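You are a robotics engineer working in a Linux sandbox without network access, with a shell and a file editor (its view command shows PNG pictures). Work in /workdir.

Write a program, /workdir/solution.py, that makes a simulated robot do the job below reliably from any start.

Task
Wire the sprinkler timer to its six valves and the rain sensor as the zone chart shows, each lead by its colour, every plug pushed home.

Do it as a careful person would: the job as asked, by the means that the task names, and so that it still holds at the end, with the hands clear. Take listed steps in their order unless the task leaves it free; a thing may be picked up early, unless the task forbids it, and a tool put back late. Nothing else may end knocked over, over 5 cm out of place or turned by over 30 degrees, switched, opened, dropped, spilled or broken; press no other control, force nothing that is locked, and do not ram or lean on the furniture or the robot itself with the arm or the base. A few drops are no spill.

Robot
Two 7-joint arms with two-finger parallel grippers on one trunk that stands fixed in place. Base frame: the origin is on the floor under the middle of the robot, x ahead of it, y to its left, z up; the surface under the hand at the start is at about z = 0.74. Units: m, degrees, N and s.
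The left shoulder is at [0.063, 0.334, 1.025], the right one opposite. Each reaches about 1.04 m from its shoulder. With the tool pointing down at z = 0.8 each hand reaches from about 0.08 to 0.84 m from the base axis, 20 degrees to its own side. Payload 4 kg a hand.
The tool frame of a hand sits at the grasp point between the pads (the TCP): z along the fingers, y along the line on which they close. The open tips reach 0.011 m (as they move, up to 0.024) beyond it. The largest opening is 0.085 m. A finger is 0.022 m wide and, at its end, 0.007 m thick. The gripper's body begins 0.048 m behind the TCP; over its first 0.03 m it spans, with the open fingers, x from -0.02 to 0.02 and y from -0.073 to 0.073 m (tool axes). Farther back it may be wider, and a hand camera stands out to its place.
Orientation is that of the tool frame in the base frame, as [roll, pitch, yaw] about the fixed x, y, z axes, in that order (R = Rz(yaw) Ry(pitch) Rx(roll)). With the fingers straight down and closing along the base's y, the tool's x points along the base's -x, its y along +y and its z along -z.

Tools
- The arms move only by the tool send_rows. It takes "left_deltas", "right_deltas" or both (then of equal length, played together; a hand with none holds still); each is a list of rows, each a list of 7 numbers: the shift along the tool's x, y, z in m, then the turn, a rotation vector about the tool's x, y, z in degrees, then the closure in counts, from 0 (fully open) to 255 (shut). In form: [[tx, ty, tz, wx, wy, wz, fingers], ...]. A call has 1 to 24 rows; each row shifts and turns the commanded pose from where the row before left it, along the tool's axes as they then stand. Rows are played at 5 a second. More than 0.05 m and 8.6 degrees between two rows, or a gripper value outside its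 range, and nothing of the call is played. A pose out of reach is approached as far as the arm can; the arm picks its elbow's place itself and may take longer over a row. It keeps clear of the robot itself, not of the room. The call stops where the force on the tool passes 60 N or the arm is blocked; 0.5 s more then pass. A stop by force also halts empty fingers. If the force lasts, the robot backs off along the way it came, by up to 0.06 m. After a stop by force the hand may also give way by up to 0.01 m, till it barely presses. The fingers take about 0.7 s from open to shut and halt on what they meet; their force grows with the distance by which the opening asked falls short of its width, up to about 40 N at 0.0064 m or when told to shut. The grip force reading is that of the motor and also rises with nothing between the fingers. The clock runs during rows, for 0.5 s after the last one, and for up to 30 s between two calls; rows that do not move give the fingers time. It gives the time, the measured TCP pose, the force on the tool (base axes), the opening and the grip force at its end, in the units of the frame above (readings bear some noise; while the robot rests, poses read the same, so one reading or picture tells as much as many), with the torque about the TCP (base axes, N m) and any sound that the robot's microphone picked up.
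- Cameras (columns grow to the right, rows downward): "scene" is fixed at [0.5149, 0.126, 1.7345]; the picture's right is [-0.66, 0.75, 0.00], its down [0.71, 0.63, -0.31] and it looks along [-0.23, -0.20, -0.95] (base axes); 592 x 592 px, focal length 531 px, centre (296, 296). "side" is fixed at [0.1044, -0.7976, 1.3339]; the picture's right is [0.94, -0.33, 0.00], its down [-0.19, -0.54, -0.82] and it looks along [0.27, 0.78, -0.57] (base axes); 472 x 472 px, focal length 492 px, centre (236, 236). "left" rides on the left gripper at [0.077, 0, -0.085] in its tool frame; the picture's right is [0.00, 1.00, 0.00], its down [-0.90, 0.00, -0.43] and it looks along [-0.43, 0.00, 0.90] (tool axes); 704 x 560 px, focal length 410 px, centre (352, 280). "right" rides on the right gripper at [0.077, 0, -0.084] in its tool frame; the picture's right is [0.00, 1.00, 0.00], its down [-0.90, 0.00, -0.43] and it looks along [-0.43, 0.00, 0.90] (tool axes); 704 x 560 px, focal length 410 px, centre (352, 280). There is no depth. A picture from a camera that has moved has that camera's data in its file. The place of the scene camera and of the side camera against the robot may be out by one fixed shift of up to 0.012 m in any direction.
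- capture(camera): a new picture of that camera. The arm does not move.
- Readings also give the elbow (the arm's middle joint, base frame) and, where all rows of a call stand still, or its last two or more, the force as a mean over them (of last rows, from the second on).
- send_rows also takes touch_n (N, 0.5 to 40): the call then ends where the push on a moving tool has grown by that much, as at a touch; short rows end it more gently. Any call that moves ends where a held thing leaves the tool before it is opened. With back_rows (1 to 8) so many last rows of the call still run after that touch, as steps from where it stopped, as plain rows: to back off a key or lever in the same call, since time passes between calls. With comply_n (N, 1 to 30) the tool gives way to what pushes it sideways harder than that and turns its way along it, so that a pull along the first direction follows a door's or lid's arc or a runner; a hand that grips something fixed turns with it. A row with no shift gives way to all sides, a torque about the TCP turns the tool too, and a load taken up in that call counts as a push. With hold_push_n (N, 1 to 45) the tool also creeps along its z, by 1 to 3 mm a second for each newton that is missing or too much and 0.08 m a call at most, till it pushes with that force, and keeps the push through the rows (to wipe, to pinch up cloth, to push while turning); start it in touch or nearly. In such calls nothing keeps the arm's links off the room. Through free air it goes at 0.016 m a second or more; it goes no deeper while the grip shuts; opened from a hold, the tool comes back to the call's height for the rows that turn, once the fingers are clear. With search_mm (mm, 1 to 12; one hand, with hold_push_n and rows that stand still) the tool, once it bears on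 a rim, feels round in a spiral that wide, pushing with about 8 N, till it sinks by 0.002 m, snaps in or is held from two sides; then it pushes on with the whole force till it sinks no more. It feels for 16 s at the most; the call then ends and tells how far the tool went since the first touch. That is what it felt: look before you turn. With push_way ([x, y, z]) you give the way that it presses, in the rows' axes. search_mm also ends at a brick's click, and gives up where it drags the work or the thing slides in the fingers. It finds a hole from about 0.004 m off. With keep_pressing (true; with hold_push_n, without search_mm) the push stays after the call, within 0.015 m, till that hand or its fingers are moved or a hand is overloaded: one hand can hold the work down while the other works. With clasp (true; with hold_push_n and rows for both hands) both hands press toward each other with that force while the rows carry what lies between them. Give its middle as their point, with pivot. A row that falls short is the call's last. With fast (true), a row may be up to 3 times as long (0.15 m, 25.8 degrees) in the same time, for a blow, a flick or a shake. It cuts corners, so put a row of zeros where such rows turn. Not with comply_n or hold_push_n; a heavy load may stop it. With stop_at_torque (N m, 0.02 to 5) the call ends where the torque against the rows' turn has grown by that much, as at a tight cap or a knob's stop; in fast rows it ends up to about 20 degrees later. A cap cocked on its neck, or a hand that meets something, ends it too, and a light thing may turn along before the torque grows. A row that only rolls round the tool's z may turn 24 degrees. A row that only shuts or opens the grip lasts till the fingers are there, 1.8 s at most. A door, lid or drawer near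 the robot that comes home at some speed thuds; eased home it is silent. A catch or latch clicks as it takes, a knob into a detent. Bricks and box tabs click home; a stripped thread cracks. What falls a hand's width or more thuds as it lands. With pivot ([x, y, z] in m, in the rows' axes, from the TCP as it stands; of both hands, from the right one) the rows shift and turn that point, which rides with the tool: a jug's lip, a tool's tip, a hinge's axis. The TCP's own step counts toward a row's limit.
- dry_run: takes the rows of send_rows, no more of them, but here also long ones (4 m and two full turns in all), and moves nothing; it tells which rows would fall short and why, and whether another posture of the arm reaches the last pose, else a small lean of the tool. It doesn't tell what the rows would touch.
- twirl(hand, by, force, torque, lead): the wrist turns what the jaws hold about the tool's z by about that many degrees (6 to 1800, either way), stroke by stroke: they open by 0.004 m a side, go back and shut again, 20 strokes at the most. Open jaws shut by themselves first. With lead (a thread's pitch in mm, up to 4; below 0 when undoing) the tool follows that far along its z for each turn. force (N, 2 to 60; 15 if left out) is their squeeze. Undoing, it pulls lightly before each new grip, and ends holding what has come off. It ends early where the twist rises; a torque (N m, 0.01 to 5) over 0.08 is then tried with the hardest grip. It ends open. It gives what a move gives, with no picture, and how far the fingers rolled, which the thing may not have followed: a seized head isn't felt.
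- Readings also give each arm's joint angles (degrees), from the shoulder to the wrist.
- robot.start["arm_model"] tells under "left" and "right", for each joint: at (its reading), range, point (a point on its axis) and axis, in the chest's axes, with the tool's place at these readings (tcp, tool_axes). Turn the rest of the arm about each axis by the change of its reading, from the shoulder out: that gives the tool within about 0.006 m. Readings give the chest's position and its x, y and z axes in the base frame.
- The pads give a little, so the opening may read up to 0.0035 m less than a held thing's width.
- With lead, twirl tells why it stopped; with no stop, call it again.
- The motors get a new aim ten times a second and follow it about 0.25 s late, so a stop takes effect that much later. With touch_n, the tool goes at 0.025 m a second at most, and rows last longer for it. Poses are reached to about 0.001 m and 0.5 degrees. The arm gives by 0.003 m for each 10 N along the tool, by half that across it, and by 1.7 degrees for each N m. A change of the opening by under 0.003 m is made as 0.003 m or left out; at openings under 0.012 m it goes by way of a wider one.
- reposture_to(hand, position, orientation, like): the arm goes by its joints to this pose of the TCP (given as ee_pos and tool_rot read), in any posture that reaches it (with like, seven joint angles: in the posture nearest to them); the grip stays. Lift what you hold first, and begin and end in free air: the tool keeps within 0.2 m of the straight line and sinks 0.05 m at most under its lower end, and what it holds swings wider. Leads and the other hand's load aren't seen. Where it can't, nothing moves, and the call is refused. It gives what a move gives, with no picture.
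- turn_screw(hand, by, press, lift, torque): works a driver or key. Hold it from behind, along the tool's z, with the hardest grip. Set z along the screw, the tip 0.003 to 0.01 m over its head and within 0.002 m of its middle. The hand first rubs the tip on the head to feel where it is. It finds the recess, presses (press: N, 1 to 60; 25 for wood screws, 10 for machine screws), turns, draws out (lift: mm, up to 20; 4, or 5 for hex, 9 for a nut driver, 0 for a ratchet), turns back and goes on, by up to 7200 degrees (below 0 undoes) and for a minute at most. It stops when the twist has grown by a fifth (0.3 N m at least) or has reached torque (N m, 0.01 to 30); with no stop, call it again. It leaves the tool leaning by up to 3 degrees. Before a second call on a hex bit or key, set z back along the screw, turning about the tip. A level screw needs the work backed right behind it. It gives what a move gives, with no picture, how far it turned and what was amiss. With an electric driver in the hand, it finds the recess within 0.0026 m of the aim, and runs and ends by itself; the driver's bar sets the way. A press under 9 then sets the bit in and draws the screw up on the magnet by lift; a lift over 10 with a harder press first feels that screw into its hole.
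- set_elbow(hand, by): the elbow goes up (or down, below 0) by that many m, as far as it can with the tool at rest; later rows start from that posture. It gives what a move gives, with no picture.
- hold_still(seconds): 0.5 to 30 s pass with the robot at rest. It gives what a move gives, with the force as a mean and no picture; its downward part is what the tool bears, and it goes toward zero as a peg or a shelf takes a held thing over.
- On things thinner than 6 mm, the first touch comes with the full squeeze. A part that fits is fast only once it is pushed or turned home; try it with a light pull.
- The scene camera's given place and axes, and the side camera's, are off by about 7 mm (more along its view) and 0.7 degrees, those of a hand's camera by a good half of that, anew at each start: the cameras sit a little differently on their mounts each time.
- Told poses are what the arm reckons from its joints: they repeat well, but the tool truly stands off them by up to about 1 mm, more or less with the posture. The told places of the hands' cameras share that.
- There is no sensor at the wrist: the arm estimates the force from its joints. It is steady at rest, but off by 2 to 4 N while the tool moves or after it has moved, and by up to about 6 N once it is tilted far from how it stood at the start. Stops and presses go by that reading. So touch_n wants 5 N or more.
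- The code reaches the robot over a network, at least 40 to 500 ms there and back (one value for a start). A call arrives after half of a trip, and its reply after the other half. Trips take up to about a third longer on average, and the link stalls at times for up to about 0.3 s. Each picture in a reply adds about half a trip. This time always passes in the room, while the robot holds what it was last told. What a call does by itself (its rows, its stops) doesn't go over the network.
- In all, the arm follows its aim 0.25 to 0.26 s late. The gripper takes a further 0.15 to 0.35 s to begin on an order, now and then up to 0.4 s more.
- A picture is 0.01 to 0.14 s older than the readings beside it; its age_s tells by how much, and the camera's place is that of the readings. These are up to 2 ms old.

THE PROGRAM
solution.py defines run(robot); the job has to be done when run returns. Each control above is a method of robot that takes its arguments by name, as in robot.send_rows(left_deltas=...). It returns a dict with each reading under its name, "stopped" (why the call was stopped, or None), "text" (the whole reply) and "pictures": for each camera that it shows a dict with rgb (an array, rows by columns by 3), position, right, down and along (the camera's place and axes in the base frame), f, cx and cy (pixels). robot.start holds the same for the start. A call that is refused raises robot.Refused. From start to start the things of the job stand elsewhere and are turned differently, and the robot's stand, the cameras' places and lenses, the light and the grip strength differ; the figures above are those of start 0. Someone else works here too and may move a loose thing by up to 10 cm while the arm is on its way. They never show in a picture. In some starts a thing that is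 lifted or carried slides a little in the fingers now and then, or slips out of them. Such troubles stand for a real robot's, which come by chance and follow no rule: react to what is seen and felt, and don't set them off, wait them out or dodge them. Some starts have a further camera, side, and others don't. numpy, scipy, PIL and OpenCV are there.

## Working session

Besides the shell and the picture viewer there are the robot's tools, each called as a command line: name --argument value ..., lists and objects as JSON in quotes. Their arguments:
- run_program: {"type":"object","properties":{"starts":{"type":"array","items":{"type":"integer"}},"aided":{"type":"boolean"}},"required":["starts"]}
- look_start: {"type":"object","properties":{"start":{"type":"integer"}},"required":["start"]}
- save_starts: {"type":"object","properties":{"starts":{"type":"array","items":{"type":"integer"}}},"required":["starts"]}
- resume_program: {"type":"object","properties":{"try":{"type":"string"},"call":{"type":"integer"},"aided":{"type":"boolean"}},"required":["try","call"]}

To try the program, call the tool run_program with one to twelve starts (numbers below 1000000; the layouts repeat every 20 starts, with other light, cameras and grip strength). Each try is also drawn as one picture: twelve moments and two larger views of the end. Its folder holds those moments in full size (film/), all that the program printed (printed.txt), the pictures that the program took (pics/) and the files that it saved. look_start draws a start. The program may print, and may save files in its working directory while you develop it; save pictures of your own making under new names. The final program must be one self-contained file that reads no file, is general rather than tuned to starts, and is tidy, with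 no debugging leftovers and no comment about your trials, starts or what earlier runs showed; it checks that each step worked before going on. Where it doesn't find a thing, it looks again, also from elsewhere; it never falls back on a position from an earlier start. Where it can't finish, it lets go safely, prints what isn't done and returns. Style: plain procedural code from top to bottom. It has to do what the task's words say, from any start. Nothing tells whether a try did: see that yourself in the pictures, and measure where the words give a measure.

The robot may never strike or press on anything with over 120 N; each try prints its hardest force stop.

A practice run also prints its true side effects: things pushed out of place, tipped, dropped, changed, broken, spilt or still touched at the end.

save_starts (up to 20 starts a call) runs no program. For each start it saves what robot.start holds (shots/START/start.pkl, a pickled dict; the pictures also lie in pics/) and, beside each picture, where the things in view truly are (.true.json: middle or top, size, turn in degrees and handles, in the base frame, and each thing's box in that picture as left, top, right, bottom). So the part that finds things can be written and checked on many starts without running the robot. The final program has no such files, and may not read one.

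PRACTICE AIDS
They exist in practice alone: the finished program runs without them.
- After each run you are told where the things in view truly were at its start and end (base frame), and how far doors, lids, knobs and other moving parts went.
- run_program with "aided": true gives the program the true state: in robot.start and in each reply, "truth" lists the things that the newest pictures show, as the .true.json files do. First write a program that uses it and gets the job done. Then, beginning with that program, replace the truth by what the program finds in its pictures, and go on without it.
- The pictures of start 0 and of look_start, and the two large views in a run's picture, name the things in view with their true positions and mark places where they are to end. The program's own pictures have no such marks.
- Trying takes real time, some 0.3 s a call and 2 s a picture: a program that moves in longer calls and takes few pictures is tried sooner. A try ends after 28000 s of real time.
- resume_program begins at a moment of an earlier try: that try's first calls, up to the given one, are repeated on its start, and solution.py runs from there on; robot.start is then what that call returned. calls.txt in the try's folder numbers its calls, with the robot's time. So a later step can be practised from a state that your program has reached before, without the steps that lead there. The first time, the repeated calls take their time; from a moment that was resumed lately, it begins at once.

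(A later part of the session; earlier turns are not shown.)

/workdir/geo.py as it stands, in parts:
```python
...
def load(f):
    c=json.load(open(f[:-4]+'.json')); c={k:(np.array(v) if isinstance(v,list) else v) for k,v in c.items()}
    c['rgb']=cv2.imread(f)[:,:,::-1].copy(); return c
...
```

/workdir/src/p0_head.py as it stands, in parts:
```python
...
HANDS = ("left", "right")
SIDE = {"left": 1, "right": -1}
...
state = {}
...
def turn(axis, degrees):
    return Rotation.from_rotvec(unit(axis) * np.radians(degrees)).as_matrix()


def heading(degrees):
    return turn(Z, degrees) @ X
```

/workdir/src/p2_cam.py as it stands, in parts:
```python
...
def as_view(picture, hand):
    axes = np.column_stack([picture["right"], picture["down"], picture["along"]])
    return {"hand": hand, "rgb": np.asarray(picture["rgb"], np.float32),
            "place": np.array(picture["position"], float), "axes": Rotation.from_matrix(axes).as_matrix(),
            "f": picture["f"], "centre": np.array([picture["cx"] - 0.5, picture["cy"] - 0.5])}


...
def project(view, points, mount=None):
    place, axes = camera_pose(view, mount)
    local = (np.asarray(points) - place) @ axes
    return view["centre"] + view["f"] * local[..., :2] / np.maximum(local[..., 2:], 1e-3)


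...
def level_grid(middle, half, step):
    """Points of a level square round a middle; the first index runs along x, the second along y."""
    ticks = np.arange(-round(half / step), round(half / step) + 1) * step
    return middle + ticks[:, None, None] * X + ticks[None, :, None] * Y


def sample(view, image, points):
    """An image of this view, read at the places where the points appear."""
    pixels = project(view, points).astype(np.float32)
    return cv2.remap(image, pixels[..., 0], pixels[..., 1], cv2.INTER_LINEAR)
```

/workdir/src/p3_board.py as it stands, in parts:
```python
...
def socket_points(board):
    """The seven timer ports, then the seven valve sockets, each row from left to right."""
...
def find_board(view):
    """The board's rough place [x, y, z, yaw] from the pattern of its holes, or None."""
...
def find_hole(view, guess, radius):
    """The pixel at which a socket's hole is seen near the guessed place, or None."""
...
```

View /workdir/tmp/m.png

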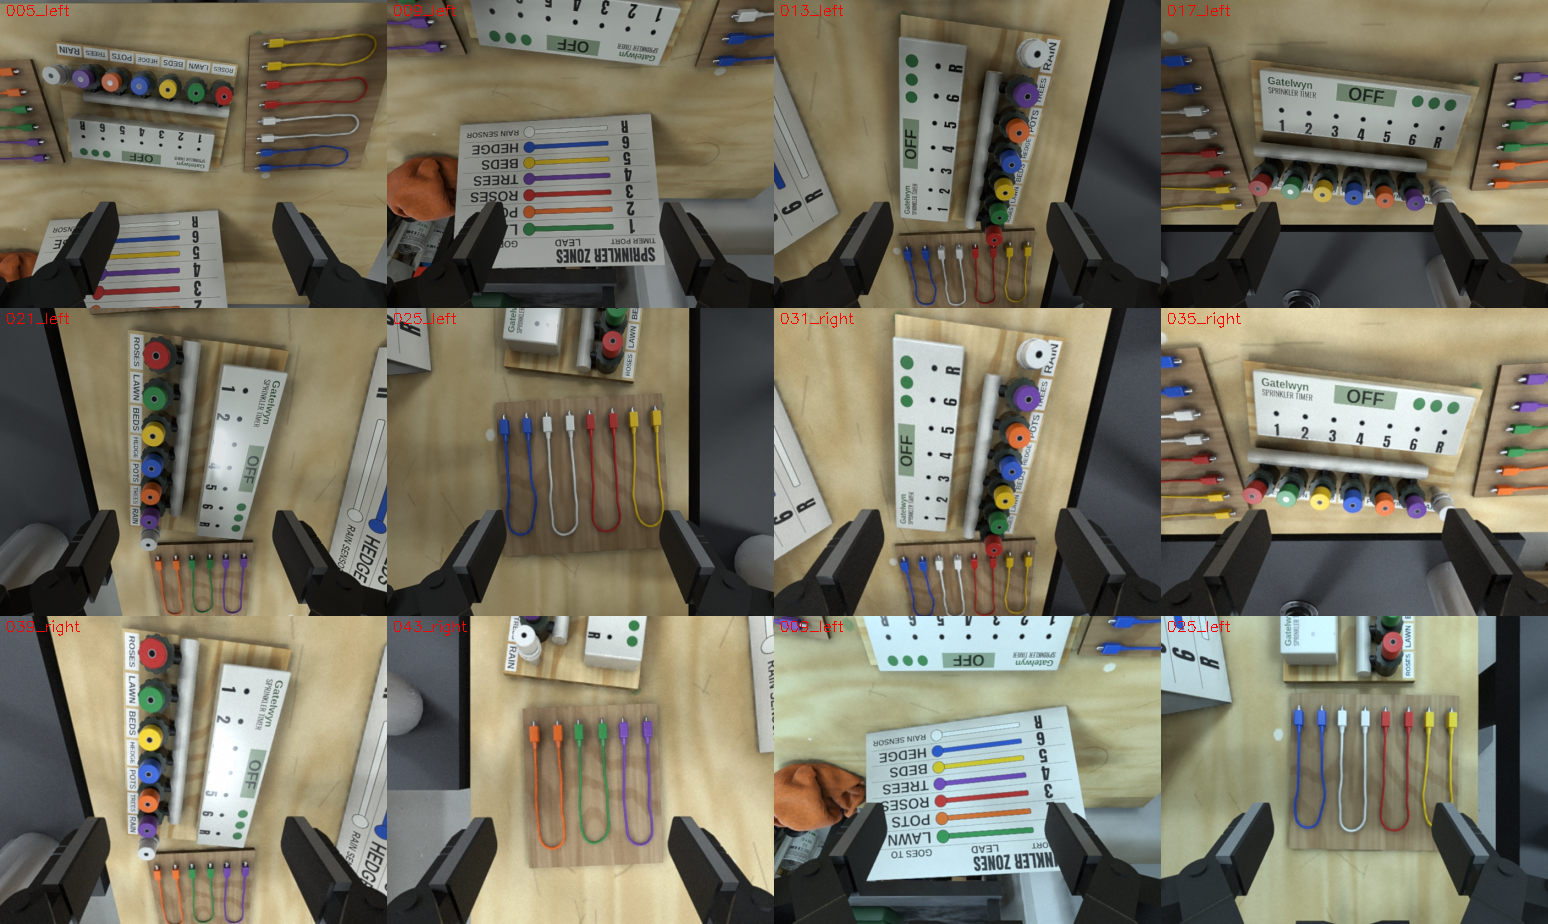

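```bash
cd /workdir && cat > tmp/common.py <<'EOF'
import pickle,time,glob,json,sys,os
for f in sorted(glob.glob('/workdir/src/p[0-9]*.py'))+['/workdir/src/dbg.py']: exec(open(f).read())
def loadv(f):
    c=json.load(open(f[:-4]+'.json')); c['rgb']=cv2.imread(f)[:,:,::-1].copy()
    v=as_view(c,os.path.basename(f)[4:-4]); v['file']=f; return v
def pics(run): return [f for f in sorted(glob.glob(f'/workdir/runs/{run}/pics/*.png')) if '/000_' not in f]
def bgr(v): return v['rgb'][:,:,::-1].astype(np.uint8).copy()
def reset(k=0):
    state['mount']={h:np.zeros(6) for h in HANDS+('scene','side')}
    state['start']=pickle.load(open(f'/workdir/shots/{k%20}/start.pkl','rb'))
def tile(ims,cols,sc=1.0,out='/workdir/tmp/m.png'):
    ims=[cv2.resize(i,None,fx=sc,fy=sc,interpolation=cv2.INTER_AREA if sc<1 else cv2.INTER_CUBIC) for i in ims]
    ims=[np.dstack([i]*3) if i.ndim==2 else i for i in ims]
    H=max(i.shape[0] for i in ims);W=max(i.shape[1] for i in ims)
    M=np.zeros(((len(ims)+cols-1)//cols*H,cols*W,3),np.uint8)
    for k,i in enumerate(ims): M[k//cols*H:k//cols*H+i.shape[0],k%cols*W:k%cols*W+i.shape[1]]=i
    cv2.imwrite(out,M)
EOF
cat > tmp/t3.py <<'EOF'
exec(open('/workdir/tmp/common.py').read())
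for k in (0,9,10,17):
    reset(k)
    vs=[loadv(f) for f in pics(f'009_start{k}')]
    b=find_board(vs[0])
    P=socket_points(b)
    free=len(sys.argv)>1
    x=np.zeros(12+4+42)
    def pts(x): return socket_points(b+x[12:16]*[1,1,1,100])+x[16:].reshape(14,3)
    for rad in (0.011,0.005,0.003):
        obs=[]
        for v in vs:
            for i,p in enumerate(pts(x)):
                q=find_hole(v,p,rad)
                if q is not None: obs.append((v,i,q))
        def res(x):
            m={'left':x[:6],'right':x[6:12]}; P=pts(x)
            r=[project(v,P[i],m[v['hand']])-q for v,i,q in obs]
            return np.concatenate(r+[x[:12]/np.tile([0.004]*3+[0.007]*3,2)*0.3,x[16:]/(0.005 if free else 1e-5)*0.3])
        t=time.time()
        s=least_squares(res,x,loss='soft_l1',f_scale=0.7,x_scale=0.001); x=s.x
        state['mount'].update(left=x[:6],right=x[6:12])
        e=np.linalg.norm(s.fun[:2*len(obs)].reshape(-1,2),axis=1)
    print(k,len(obs),np.percentile(e,[50,90,100]),time.time()-t)
    print('  L',x[:3]*1000,np.degrees(x[3:6]),' R',x[6:9]*1000,np.degrees(x[9:12]),' board',b+x[12:16]*[1,1,1,100])
    for v in vs:
        ee=[s.fun[2*j:2*j+2] for j,o in enumerate(obs) if o[0] is v]
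        if ee: print('    ',v['file'][-13:],len(ee),np.median(ee,axis=0).round(2),np.std(ee,axis=0).round(2))
    if free: print(((x[16:].reshape(14,3)@turn(Z,b[3]))*1000).round(1).T)
    if k==0: print(pts(x)[[2,7]])
EOF
python tmp/t3.py free
```

```text
0 97 [1.1756 1.9963 2.5174] 0.24886059761047363
  L [ 1.4299  5.8054 -5.7968] [ 0.9373 -0.4017  0.1602]  R [-0.0313 -1.3634  7.8508] [-0.0154 -0.459  -0.1069]  board [ 0.4177 -0.0925  0.7395  0.1951]
     /005_left.png 14 [-0.01 -0.3 ] [0.26 0.27]
     /009_left.png 7 [-0.63  0.02] [0.51 0.1 ]
     /013_left.png 14 [ 1.17 -0.7 ] [0.42 0.29]
     /017_left.png 11 [0.09 0.7 ] [0.38 0.35]
     /021_left.png 11 [-1.13  0.47] [0.39 0.37]
     /025_left.png 1 [ 0.28 -0.09] [0. 0.]
     031_right.png 14 [-0.8   1.63] [0.28 0.53]
     035_right.png 11 [-0.14 -0.73] [0.48 0.19]
     039_right.png 12 [ 1.95 -0.38] [0.25 0.46]
     043_right.png 2 [1.61 0.14] [0.09 0.01]
[[-0.1 -0.1 -0.   0.  -0.3  0.  -0.3  0.1  0.1  0.1  0.2  0.3  0.2 -0.2]
 [ 0.2  0.2  0.2  0.1 -0.1 -0.1 -0.1  0.1 -0.1 -0.2 -0.1 -0.1 -0.1 -0. ]
 [-0.2 -0.2 -0.3 -0.2  0.4 -0.2  0.1 -0.7 -0.2  0.2  0.3  0.2  0.2  0.6]]
[[ 0.4715 -0.0561  0.7892]
 [ 0.3633  0.0424  0.8168]]
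9 102 [0.7226 1.3592 1.9503] 0.1938457489013672
  L [-2.5427 -5.4936 -3.1601] [-0.3062  0.0763  0.0224]  R [-0.9496 -2.1369 11.4329] [-0.1229  0.1996  0.2023]  board [ 0.3552 -0.1341  0.7398 -6.7964]
     /005_left.png 12 [0.07 0.17] [0.26 0.23]
     /009_left.png 7 [ 0.5  -0.01] [0.07 0.13]
     /013_left.png 14 [-0.41  0.78] [0.14 0.39]
     /017_left.png 12 [-0.42 -0.16] [0.18 0.23]
     /021_left.png 14 [ 0.69 -0.57] [0.23 0.35]
     /025_left.png 2 [-0.4  -0.45] [0.1  0.13]
     031_right.png 14 [ 0.33 -1.08] [0.14 0.21]
     035_right.png 12 [0.52 0.08] [0.24 0.18]
     039_right.png 13 [-0.83  0.66] [0.24 0.32]
     043_right.png 2 [-1.01  0.24] [0.07 0.05]
[[-0.2 -0.1 -0.1 -0.2 -0.2 -0.2 -0.1  0.   0.1  0.2  0.   0.2  0.2  0.3]
 [-0.2 -0.3 -0.2 -0.2 -0.   0.1  0.4 -0.1 -0.3 -0.2  0.   0.2  0.2  0.6]
 [-0.4 -0.   0.   0.3  0.1  0.   0.4 -0.3  0.2 -0.  -0.2 -0.1 -0.1  0. ]]
10 101 [0.6892 1.1072 1.5225] 0.18963623046875
  L [1.2497 3.6718 0.329 ] [-0.0661  0.0955 -0.1655]  R [-4.093  -0.0586  5.2684] [-0.1994 -0.1143 -0.2019]  board [ 0.44   -0.0732  0.7381  0.4403]
     /005_left.png 14 [ 0.01 -0.03] [0.15 0.16]
     /009_left.png 7 [-0.39  0.03] [0.11 0.13]
     /013_left.png 14 [-0.16 -0.87] [0.09 0.32]
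     /017_left.png 11 [0.49 0.17] [0.13 0.15]
     /021_left.png 13 [0.01 0.72] [0.17 0.13]
     /025_left.png 1 [ 1.33 -0.02] [0. 0.]
     031_right.png 14 [0.21 0.84] [0.11 0.3 ]
     035_right.png 11 [-0.86 -0.01] [0.13 0.05]
     039_right.png 14 [ 0.15 -0.76] [0.13 0.32]
     043_right.png 2 [0.92 0.07] [0.02 0.07]
[[ 0.   0.   0.1  0.1  0.1  0.  -0.   0.1 -0.  -0.  -0.  -0.  -0.1 -0.2]
 [ 0.1  0.1  0.1 -0.1  0.  -0.   0.   0.1 -0.  -0.1 -0.1 -0.1 -0.2  0. ]
 [ 0.  -0.  -0.   0.3  0.1 -0.   0.1 -0.3 -0.1 -0.  -0.  -0.1 -0.1  0.3]]
17 101 [1.1096 1.9369 2.573 ] 0.25524258613586426
  L [-5.9171  0.0419 -2.2178] [-0.1714  0.2133  0.0141]  R [ 1.6884 -1.9763 -1.1046] [ 0.2905  0.2102 -0.3512]  board [ 0.3674 -0.0374  0.7382 -0.8707]
     /005_left.png 12 [-0.07  0.25] [0.16 0.1 ]
     /009_left.png 7 [ 0.37 -0.03] [0.25 0.08]
     /013_left.png 14 [-1.07  0.72] [0.42 0.3 ]
     /017_left.png 11 [-0.05 -0.93] [0.26 0.22]
     /021_left.png 14 [ 1.04 -0.11] [0.42 0.23]
     /025_left.png 1 [-1.12 -0.19] [0. 0.]
     031_right.png 14 [ 1.09 -1.09] [0.33 0.14]
     035_right.png 13 [0.11 0.97] [0.23 0.28]
     039_right.png 13 [-2.03  0.09] [0.43 0.2 ]
     043_right.png 2 [-1.07 -0.  ] [0.52 0.11]
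[[ 0.2  0.2  0.2 -0.1 -0.1 -0.2  0.1 -0.1 -0.2 -0.2 -0.3 -0.3 -0.1  0.7]
 [-0.1 -0.1 -0.1 -0.1 -0.1 -0.  -0.1  0.3  0.2  0.1  0.1  0.  -0.  -0.1]
 [ 0.2 -0.1 -0.2  0.4  0.4  0.4  0.1 -0.1 -0.1 -0.4 -0.4 -0.3 -0.   0.1]]
```

```bash
cd /workdir && cat >> src/p3_board.py <<'EOF'

def fit_board(views, board):
    """Fit the board, both camera mounts and the small offset between the arms to the holes seen in the views."""
    def unpack(values):
        mounts = {"left": values[:6], "right": values[6:12]}
        return mounts, {hand: board + np.append(values[12:15] + SIDE[hand] * values[16:], 100 * values[15])
                        for hand in HANDS}

    def misfit(values):
        mounts, boards = unpack(values)
        points = {hand: socket_points(boards[hand]) for hand in HANDS}
        errors = [project(view, points[view["hand"]][i], mounts[view["hand"]]) - pixel for view, i, pixel in seen]
        return np.concatenate(errors + [values[:12] / 0.008, values[16:] / 0.0005])

    values = np.zeros(19)
    for radius in (0.013, 0.006, 0.003):
        boards = unpack(values)[1]
        seen = [(view, i, find_hole(view, point, radius))
                for view in views for i, point in enumerate(socket_points(boards[view["hand"]]))]
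        seen = [entry for entry in seen if entry[2] is not None]
        if min(sum(view["hand"] == hand for view, _, _ in seen) for hand in HANDS) < 20:
            return False
        values = least_squares(misfit, values, loss="soft_l1", f_scale=0.7, x_scale=0.001).x
        state["mount"], state["board"] = unpack(values)
    return np.median(np.abs(misfit(values))) < 1

EOF
cat > tmp/t3.py <<'EOF'
exec(open('/workdir/tmp/common.py').read())
def hsv(c):
    h=cv2.cvtColor(np.float32(c).reshape(1,1,3),cv2.COLOR_RGB2HSV).ravel(); return f'({h[0]:3.0f} {h[1]:.2f} {h[2]:.2f})'
for k in (0,9,10,17):
    reset(k)
    vs=[loadv(f) for f in pics(f'009_start{k}')]
    b=find_board(vs[0]); t=time.time()
    print(k,fit_board(vs,b),state['board'],time.time()-t)
    if k==0: print(socket_points(state['board']['right'])[[2,7]])
    for v in vs:
        P=socket_points(state['board'][v['hand']])
        ring=np.array([0.009*heading(a) for a in range(0,360,15)])
        w=sample(v,v['rgb'],P[:7,None]+ring*0.7).reshape(-1,3); w=w[(w.min(1)>0)]
        if len(w)<100: continue
        W=np.median(w,axis=0)
        caps=np.median(sample(v,v['rgb'],P[7:,None]+ring),axis=1)
        print(v['file'][-13:],W.round(),' '.join(hsv(c/W) for c in caps))
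    T=json.load(open(f'shots/{k}/pics/000_scene.true.json')); T=T if isinstance(T,list) else T['things']
    for v,vb in ((vs[5],vs[2]),(vs[9],vs[6])):
        P=socket_points(state['board'][v['hand']])
        W=np.median(sample(vb,vb['rgb'],P[:7,None]+ring*0.7).reshape(-1,3),axis=0)
        for t in T:
            if 'plug' in t['name'] and (t['centre'][1]>0)==(v['hand']=='left'):
                g=level_grid(np.array(t['centre'])+0.0065*Z,0.004,0.001)
                m=level_grid(np.array(t['centre'])+0.017*X-0.0065*Z,0.004,0.001)
                print('    ',t['name'],hsv(np.median(sample(v,v['rgb'],g),axis=(0,1))/W),'mat',hsv(np.median(sample(v,v['rgb'],m),axis=(0,1))/W),'table',hsv(np.median(sample(v,v['rgb'],m+0.25*X),axis=(0,1))/W))
EOF
python tmp/t3.py
```

```text
0 True {'left': array([ 0.4186, -0.0921,  0.7394,  0.2557]), 'right': array([ 0.4166, -0.0934,  0.7409,  0.2557])} 6.081827402114868
[[ 0.4704 -0.0572  0.7909]
 [ 0.362   0.0414  0.8189]]
/005_left.png [251. 253. 241.] (  1 0.77 0.89) (136 0.60 0.66) ( 53 0.69 1.02) (225 0.62 0.95) ( 18 0.56 1.02) (264 0.40 0.82) (230 0.02 0.95)
/009_left.png [235. 238. 226.] (  0 0.00 0.00) (  0 0.00 0.00) (  0 0.00 0.00) (  0 0.00 0.00) (  0 0.00 0.00) (  0 0.00 0.00) (  0 0.00 0.00)
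/013_left.png [242. 245. 232.] (  2 0.77 0.70) (135 0.60 0.51) ( 47 0.82 0.93) (225 0.69 0.81) ( 19 0.73 0.98) (266 0.54 0.76) (244 0.02 0.94)
/017_left.png [240. 242. 230.] ( 22 0.17 0.40) (144 0.27 0.86) ( 52 0.52 1.06) (225 0.62 0.97) ( 18 0.59 1.05) (266 0.44 0.82) ( 30 0.08 0.44)
/021_left.png [255. 255. 254.] (  1 0.69 0.82) (134 0.53 0.68) ( 54 0.66 1.00) (223 0.65 0.89) ( 22 0.75 1.00) (268 0.53 0.71) ( 82 0.03 0.93)
031_right.png [232. 229. 218.] (  2 0.78 0.72) (135 0.60 0.50) ( 46 0.83 0.92) (224 0.70 0.85) ( 20 0.74 1.07) (267 0.55 0.87) (227 0.06 1.16)
035_right.png [253. 249. 237.] ( 34 0.17 0.39) (145 0.28 0.86) ( 58 0.48 1.01) (224 0.62 1.00) ( 21 0.53 1.01) (265 0.45 0.91) ( 20 0.03 0.58)
039_right.png [255. 254. 253.] (  1 0.69 0.87) (133 0.52 0.68) ( 55 0.65 1.00) (224 0.63 0.93) ( 23 0.67 1.00) (270 0.50 0.83) (236 0.00 1.01)
     yellow plug ( 48 0.76 1.02) mat ( 29 0.33 0.60) table ( 38 0.34 0.81)
     yellow plug ( 48 0.76 1.02) mat ( 28 0.34 0.54) table ( 38 0.34 0.85)
     red plug (359 0.64 0.87) mat ( 29 0.33 0.59) table ( 37 0.29 0.86)
     red plug (360 0.60 0.87) mat ( 28 0.31 0.58) table ( 30 0.07 0.79)
     white plug (249 0.02 1.05) mat ( 30 0.33 0.59) table ( 29 0.07 0.84)
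     white plug (250 0.02 1.05) mat ( 30 0.31 0.57) table (  0 0.00 0.00)
     orange plug ( 19 0.77 0.89) mat ( 28 0.40 0.39) table ( 40 0.26 1.03)
     orange plug ( 20 0.81 0.84) mat ( 30 0.36 0.45) table ( 37 0.32 0.98)
     green plug (135 0.56 0.61) mat ( 30 0.38 0.55) table ( 37 0.36 0.92)
     green plug (136 0.55 0.66) mat ( 31 0.31 0.62) table ( 38 0.36 0.92)
9 True {'left': array([ 0.3548, -0.1346,  0.7392, -6.788 ]), 'right': array([ 0.3556, -0.1334,  0.7404, -6.788 ])} 5.831056833267212
/005_left.png [160. 166. 162.] (  1 0.77 0.92) (137 0.59 0.64) ( 46 0.75 1.11) (226 0.60 0.96) ( 15 0.55 1.04) (261 0.39 0.80) (226 0.02 0.97)
/009_left.png [153. 159. 155.] (  0 0.00 0.00) (  0 0.00 0.00) (  0 0.00 0.00) (  0 0.00 0.00) (  0 0.00 0.00) (  0 0.00 0.00) (  0 0.00 0.00)
/013_left.png [161. 167. 163.] (  2 0.80 0.78) (135 0.62 0.53) ( 47 0.85 0.99) (225 0.70 0.87) ( 18 0.75 1.02) (265 0.58 0.73) (235 0.02 1.00)
/017_left.png [166. 174. 169.] (356 0.44 0.93) (147 0.24 0.88) ( 44 0.57 1.19) (226 0.63 0.99) ( 16 0.64 1.10) (264 0.50 0.78) ( 31 0.14 0.37)
/021_left.png [175. 183. 180.] (  0 0.71 0.76) (136 0.56 0.60) ( 46 0.78 1.04) (224 0.71 0.85) ( 19 0.78 0.96) (265 0.53 0.67) (236 0.01 0.92)
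031_right.png [205. 215. 212.] (  2 0.78 0.74) (136 0.60 0.51) ( 46 0.83 0.95) (225 0.69 0.86) ( 18 0.74 1.09) (266 0.57 0.79) (243 0.02 1.08)
035_right.png [228. 238. 236.] (356 0.44 0.88) (144 0.23 0.85) ( 48 0.53 1.12) (225 0.63 0.99) ( 18 0.64 1.08) (265 0.51 0.77) ( 35 0.18 0.19)
039_right.png [229. 239. 241.] (  0 0.69 0.83) (136 0.55 0.65) ( 48 0.75 1.07) (224 0.68 0.92) ( 20 0.74 1.02) (266 0.52 0.73) (232 0.01 0.96)
     yellow plug ( 46 0.77 1.13) mat ( 29 0.33 0.64) table ( 38 0.35 0.85)
     yellow plug ( 47 0.79 1.13) mat ( 27 0.34 0.56) table ( 38 0.36 0.86)
     red plug (360 0.68 0.92) mat ( 26 0.34 0.61) table ( 38 0.29 0.88)
     red plug (359 0.66 0.89) mat ( 27 0.32 0.58) table ( 39 0.29 0.85)
     white plug (243 0.02 1.11) mat ( 30 0.33 0.58) table ( 39 0.36 0.76)
     white plug (239 0.02 1.10) mat ( 29 0.31 0.55) table (  0 0.00 0.00)
     orange plug ( 19 0.77 1.05) mat ( 29 0.40 0.49) table ( 38 0.28 0.97)
     orange plug ( 20 0.81 1.04) mat ( 29 0.35 0.50) table ( 36 0.33 0.93)
     green plug (137 0.58 0.69) mat ( 27 0.36 0.50) table ( 37 0.37 0.82)
     green plug (137 0.57 0.68) mat ( 29 0.30 0.62) table ( 21 0.07 0.73)
10 True {'left': array([ 0.44  , -0.0727,  0.7386,  0.3849]), 'right': array([ 0.44  , -0.0739,  0.7391,  0.3849])} 5.873879671096802
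/005_left.png [195. 227. 238.] (  1 0.78 0.92) (136 0.63 0.66) ( 51 0.69 1.05) (224 0.67 0.97) ( 19 0.57 1.03) (264 0.40 0.90) (223 0.04 1.07)
/009_left.png [202. 235. 245.] (  0 0.00 0.00) (  0 0.00 0.00) (  0 0.00 0.00) (  0 0.00 0.00) (  0 0.00 0.00) (  0 0.00 0.00) (  0 0.00 0.00)
/013_left.png [199. 232. 242.] (  2 0.79 0.67) (135 0.62 0.52) ( 47 0.85 0.93) (224 0.72 0.84) ( 21 0.74 1.05) (268 0.55 0.86) ( 82 0.02 1.07)
/017_left.png [203. 238. 248.] (  3 0.34 0.55) (141 0.26 0.86) ( 53 0.44 1.06) (224 0.62 1.00) ( 19 0.58 1.07) (266 0.46 0.91) ( 29 0.04 1.05)
/021_left.png [204. 240. 254.] (  1 0.69 0.79) (135 0.53 0.64) ( 50 0.62 0.99) (224 0.62 0.91) ( 20 0.65 0.99) (269 0.52 0.79) (252 0.01 0.99)
031_right.png [207. 204. 191.] (  2 0.79 0.71) (134 0.61 0.50) ( 47 0.84 0.92) (225 0.70 0.82) ( 21 0.75 1.06) (268 0.55 0.88) (226 0.05 1.17)
035_right.png [250. 248. 233.] (359 0.49 0.93) (141 0.25 0.86) ( 56 0.45 1.02) (225 0.61 0.99) ( 21 0.55 1.02) (267 0.46 0.91) (230 0.07 1.09)
039_right.png [249. 249. 240.] (  1 0.70 0.83) (133 0.51 0.66) ( 51 0.61 1.01) (225 0.60 0.92) ( 21 0.63 1.00) (270 0.49 0.82) (224 0.03 1.04)
     yellow plug ( 49 0.70 1.06) mat ( 30 0.33 0.61) table ( 37 0.29 0.83)
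     yellow plug ( 49 0.71 1.05) mat ( 27 0.34 0.56) table ( 37 0.35 0.86)
     red plug (  0 0.66 0.90) mat ( 28 0.33 0.60) table ( 37 0.32 0.86)
     red plug (360 0.64 0.91) mat ( 29 0.32 0.59) table ( 38 0.40 0.60)
     white plug (234 0.02 1.05) mat ( 29 0.33 0.60) table ( 36 0.37 0.52)
     white plug (220 0.01 1.05) mat ( 30 0.29 0.57) table ( 36 0.44 0.37)
     orange plug ( 20 0.74 1.06) mat ( 28 0.38 0.50) table ( 37 0.35 1.00)
     orange plug ( 19 0.79 0.89) mat ( 29 0.40 0.37) table ( 38 0.31 1.05)
     green plug (133 0.59 0.46) mat ( 31 0.44 0.38) table ( 37 0.35 1.01)
     green plug (134 0.56 0.56) mat ( 30 0.33 0.56) table ( 37 0.37 0.98)
17 True {'left': array([ 0.3665, -0.0377,  0.7388, -0.9957]), 'right': array([ 0.3686, -0.0369,  0.7384, -0.9957])} 6.050568342208862
/005_left.png [208. 201. 194.] (  1 0.80 0.82) (136 0.64 0.62) ( 48 0.85 1.09) (225 0.69 0.95) ( 17 0.63 1.10) (262 0.36 0.91) (231 0.04 1.13)
/009_left.png [204. 197. 190.] (  0 0.00 0.00) (  0 0.00 0.00) (  0 0.00 0.00) (  0 0.00 0.00) (  0 0.00 0.00) (  0 0.00 0.00) (  0 0.00 0.00)
/013_left.png [198. 192. 185.] (  1 0.79 0.58) (134 0.61 0.42) ( 47 0.84 0.83) (226 0.71 0.79) ( 19 0.75 1.01) (265 0.56 0.78) (247 0.03 1.01)
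/017_left.png [188. 182. 176.] (357 0.47 0.87) (143 0.30 0.81) ( 47 0.67 1.15) (225 0.68 0.98) ( 18 0.69 1.10) (264 0.52 0.81) ( 35 0.13 0.40)
/021_left.png [208. 203. 200.] (360 0.70 0.72) (134 0.53 0.61) ( 47 0.72 1.03) (226 0.63 0.89) ( 19 0.72 1.00) (267 0.54 0.72) (321 0.01 0.92)
031_right.png [172. 173. 170.] (  2 0.80 0.60) (136 0.63 0.43) ( 47 0.86 0.83) (225 0.74 0.80) ( 20 0.79 1.08) (266 0.57 0.87) (228 0.04 1.20)
035_right.png [180. 183. 179.] (357 0.46 0.85) (145 0.30 0.80) ( 47 0.64 1.12) (225 0.68 0.98) ( 19 0.69 1.12) (266 0.52 0.89) (241 0.03 1.18)
039_right.png [227. 230. 230.] (  1 0.69 0.72) (135 0.53 0.60) ( 48 0.72 1.00) (225 0.63 0.88) ( 20 0.71 1.01) (268 0.52 0.78) (235 0.01 1.05)
     yellow plug ( 47 0.79 1.06) mat ( 28 0.34 0.60) table ( 37 0.37 0.76)
     yellow plug ( 47 0.80 1.03) mat ( 26 0.34 0.51) table ( 38 0.35 0.81)
     red plug (360 0.67 0.85) mat ( 27 0.34 0.56) table ( 38 0.31 0.85)
     red plug (359 0.61 0.83) mat ( 27 0.33 0.54) table ( 37 0.36 0.45)
     white plug (245 0.03 1.04) mat ( 28 0.33 0.55) table ( 36 0.45 0.39)
     white plug (245 0.03 1.02) mat ( 28 0.29 0.53) table (  0 0.00 0.00)
     orange plug ( 18 0.78 0.76) mat ( 26 0.41 0.32) table ( 38 0.33 0.98)
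     orange plug ( 17 0.79 0.66) mat ( 31 0.35 0.38) table ( 38 0.32 0.99)
     green plug (135 0.56 0.51) mat ( 30 0.37 0.47) table ( 37 0.37 0.87)
     green plug (136 0.53 0.59) mat ( 30 0.31 0.54) table ( 38 0.38 0.86)
```

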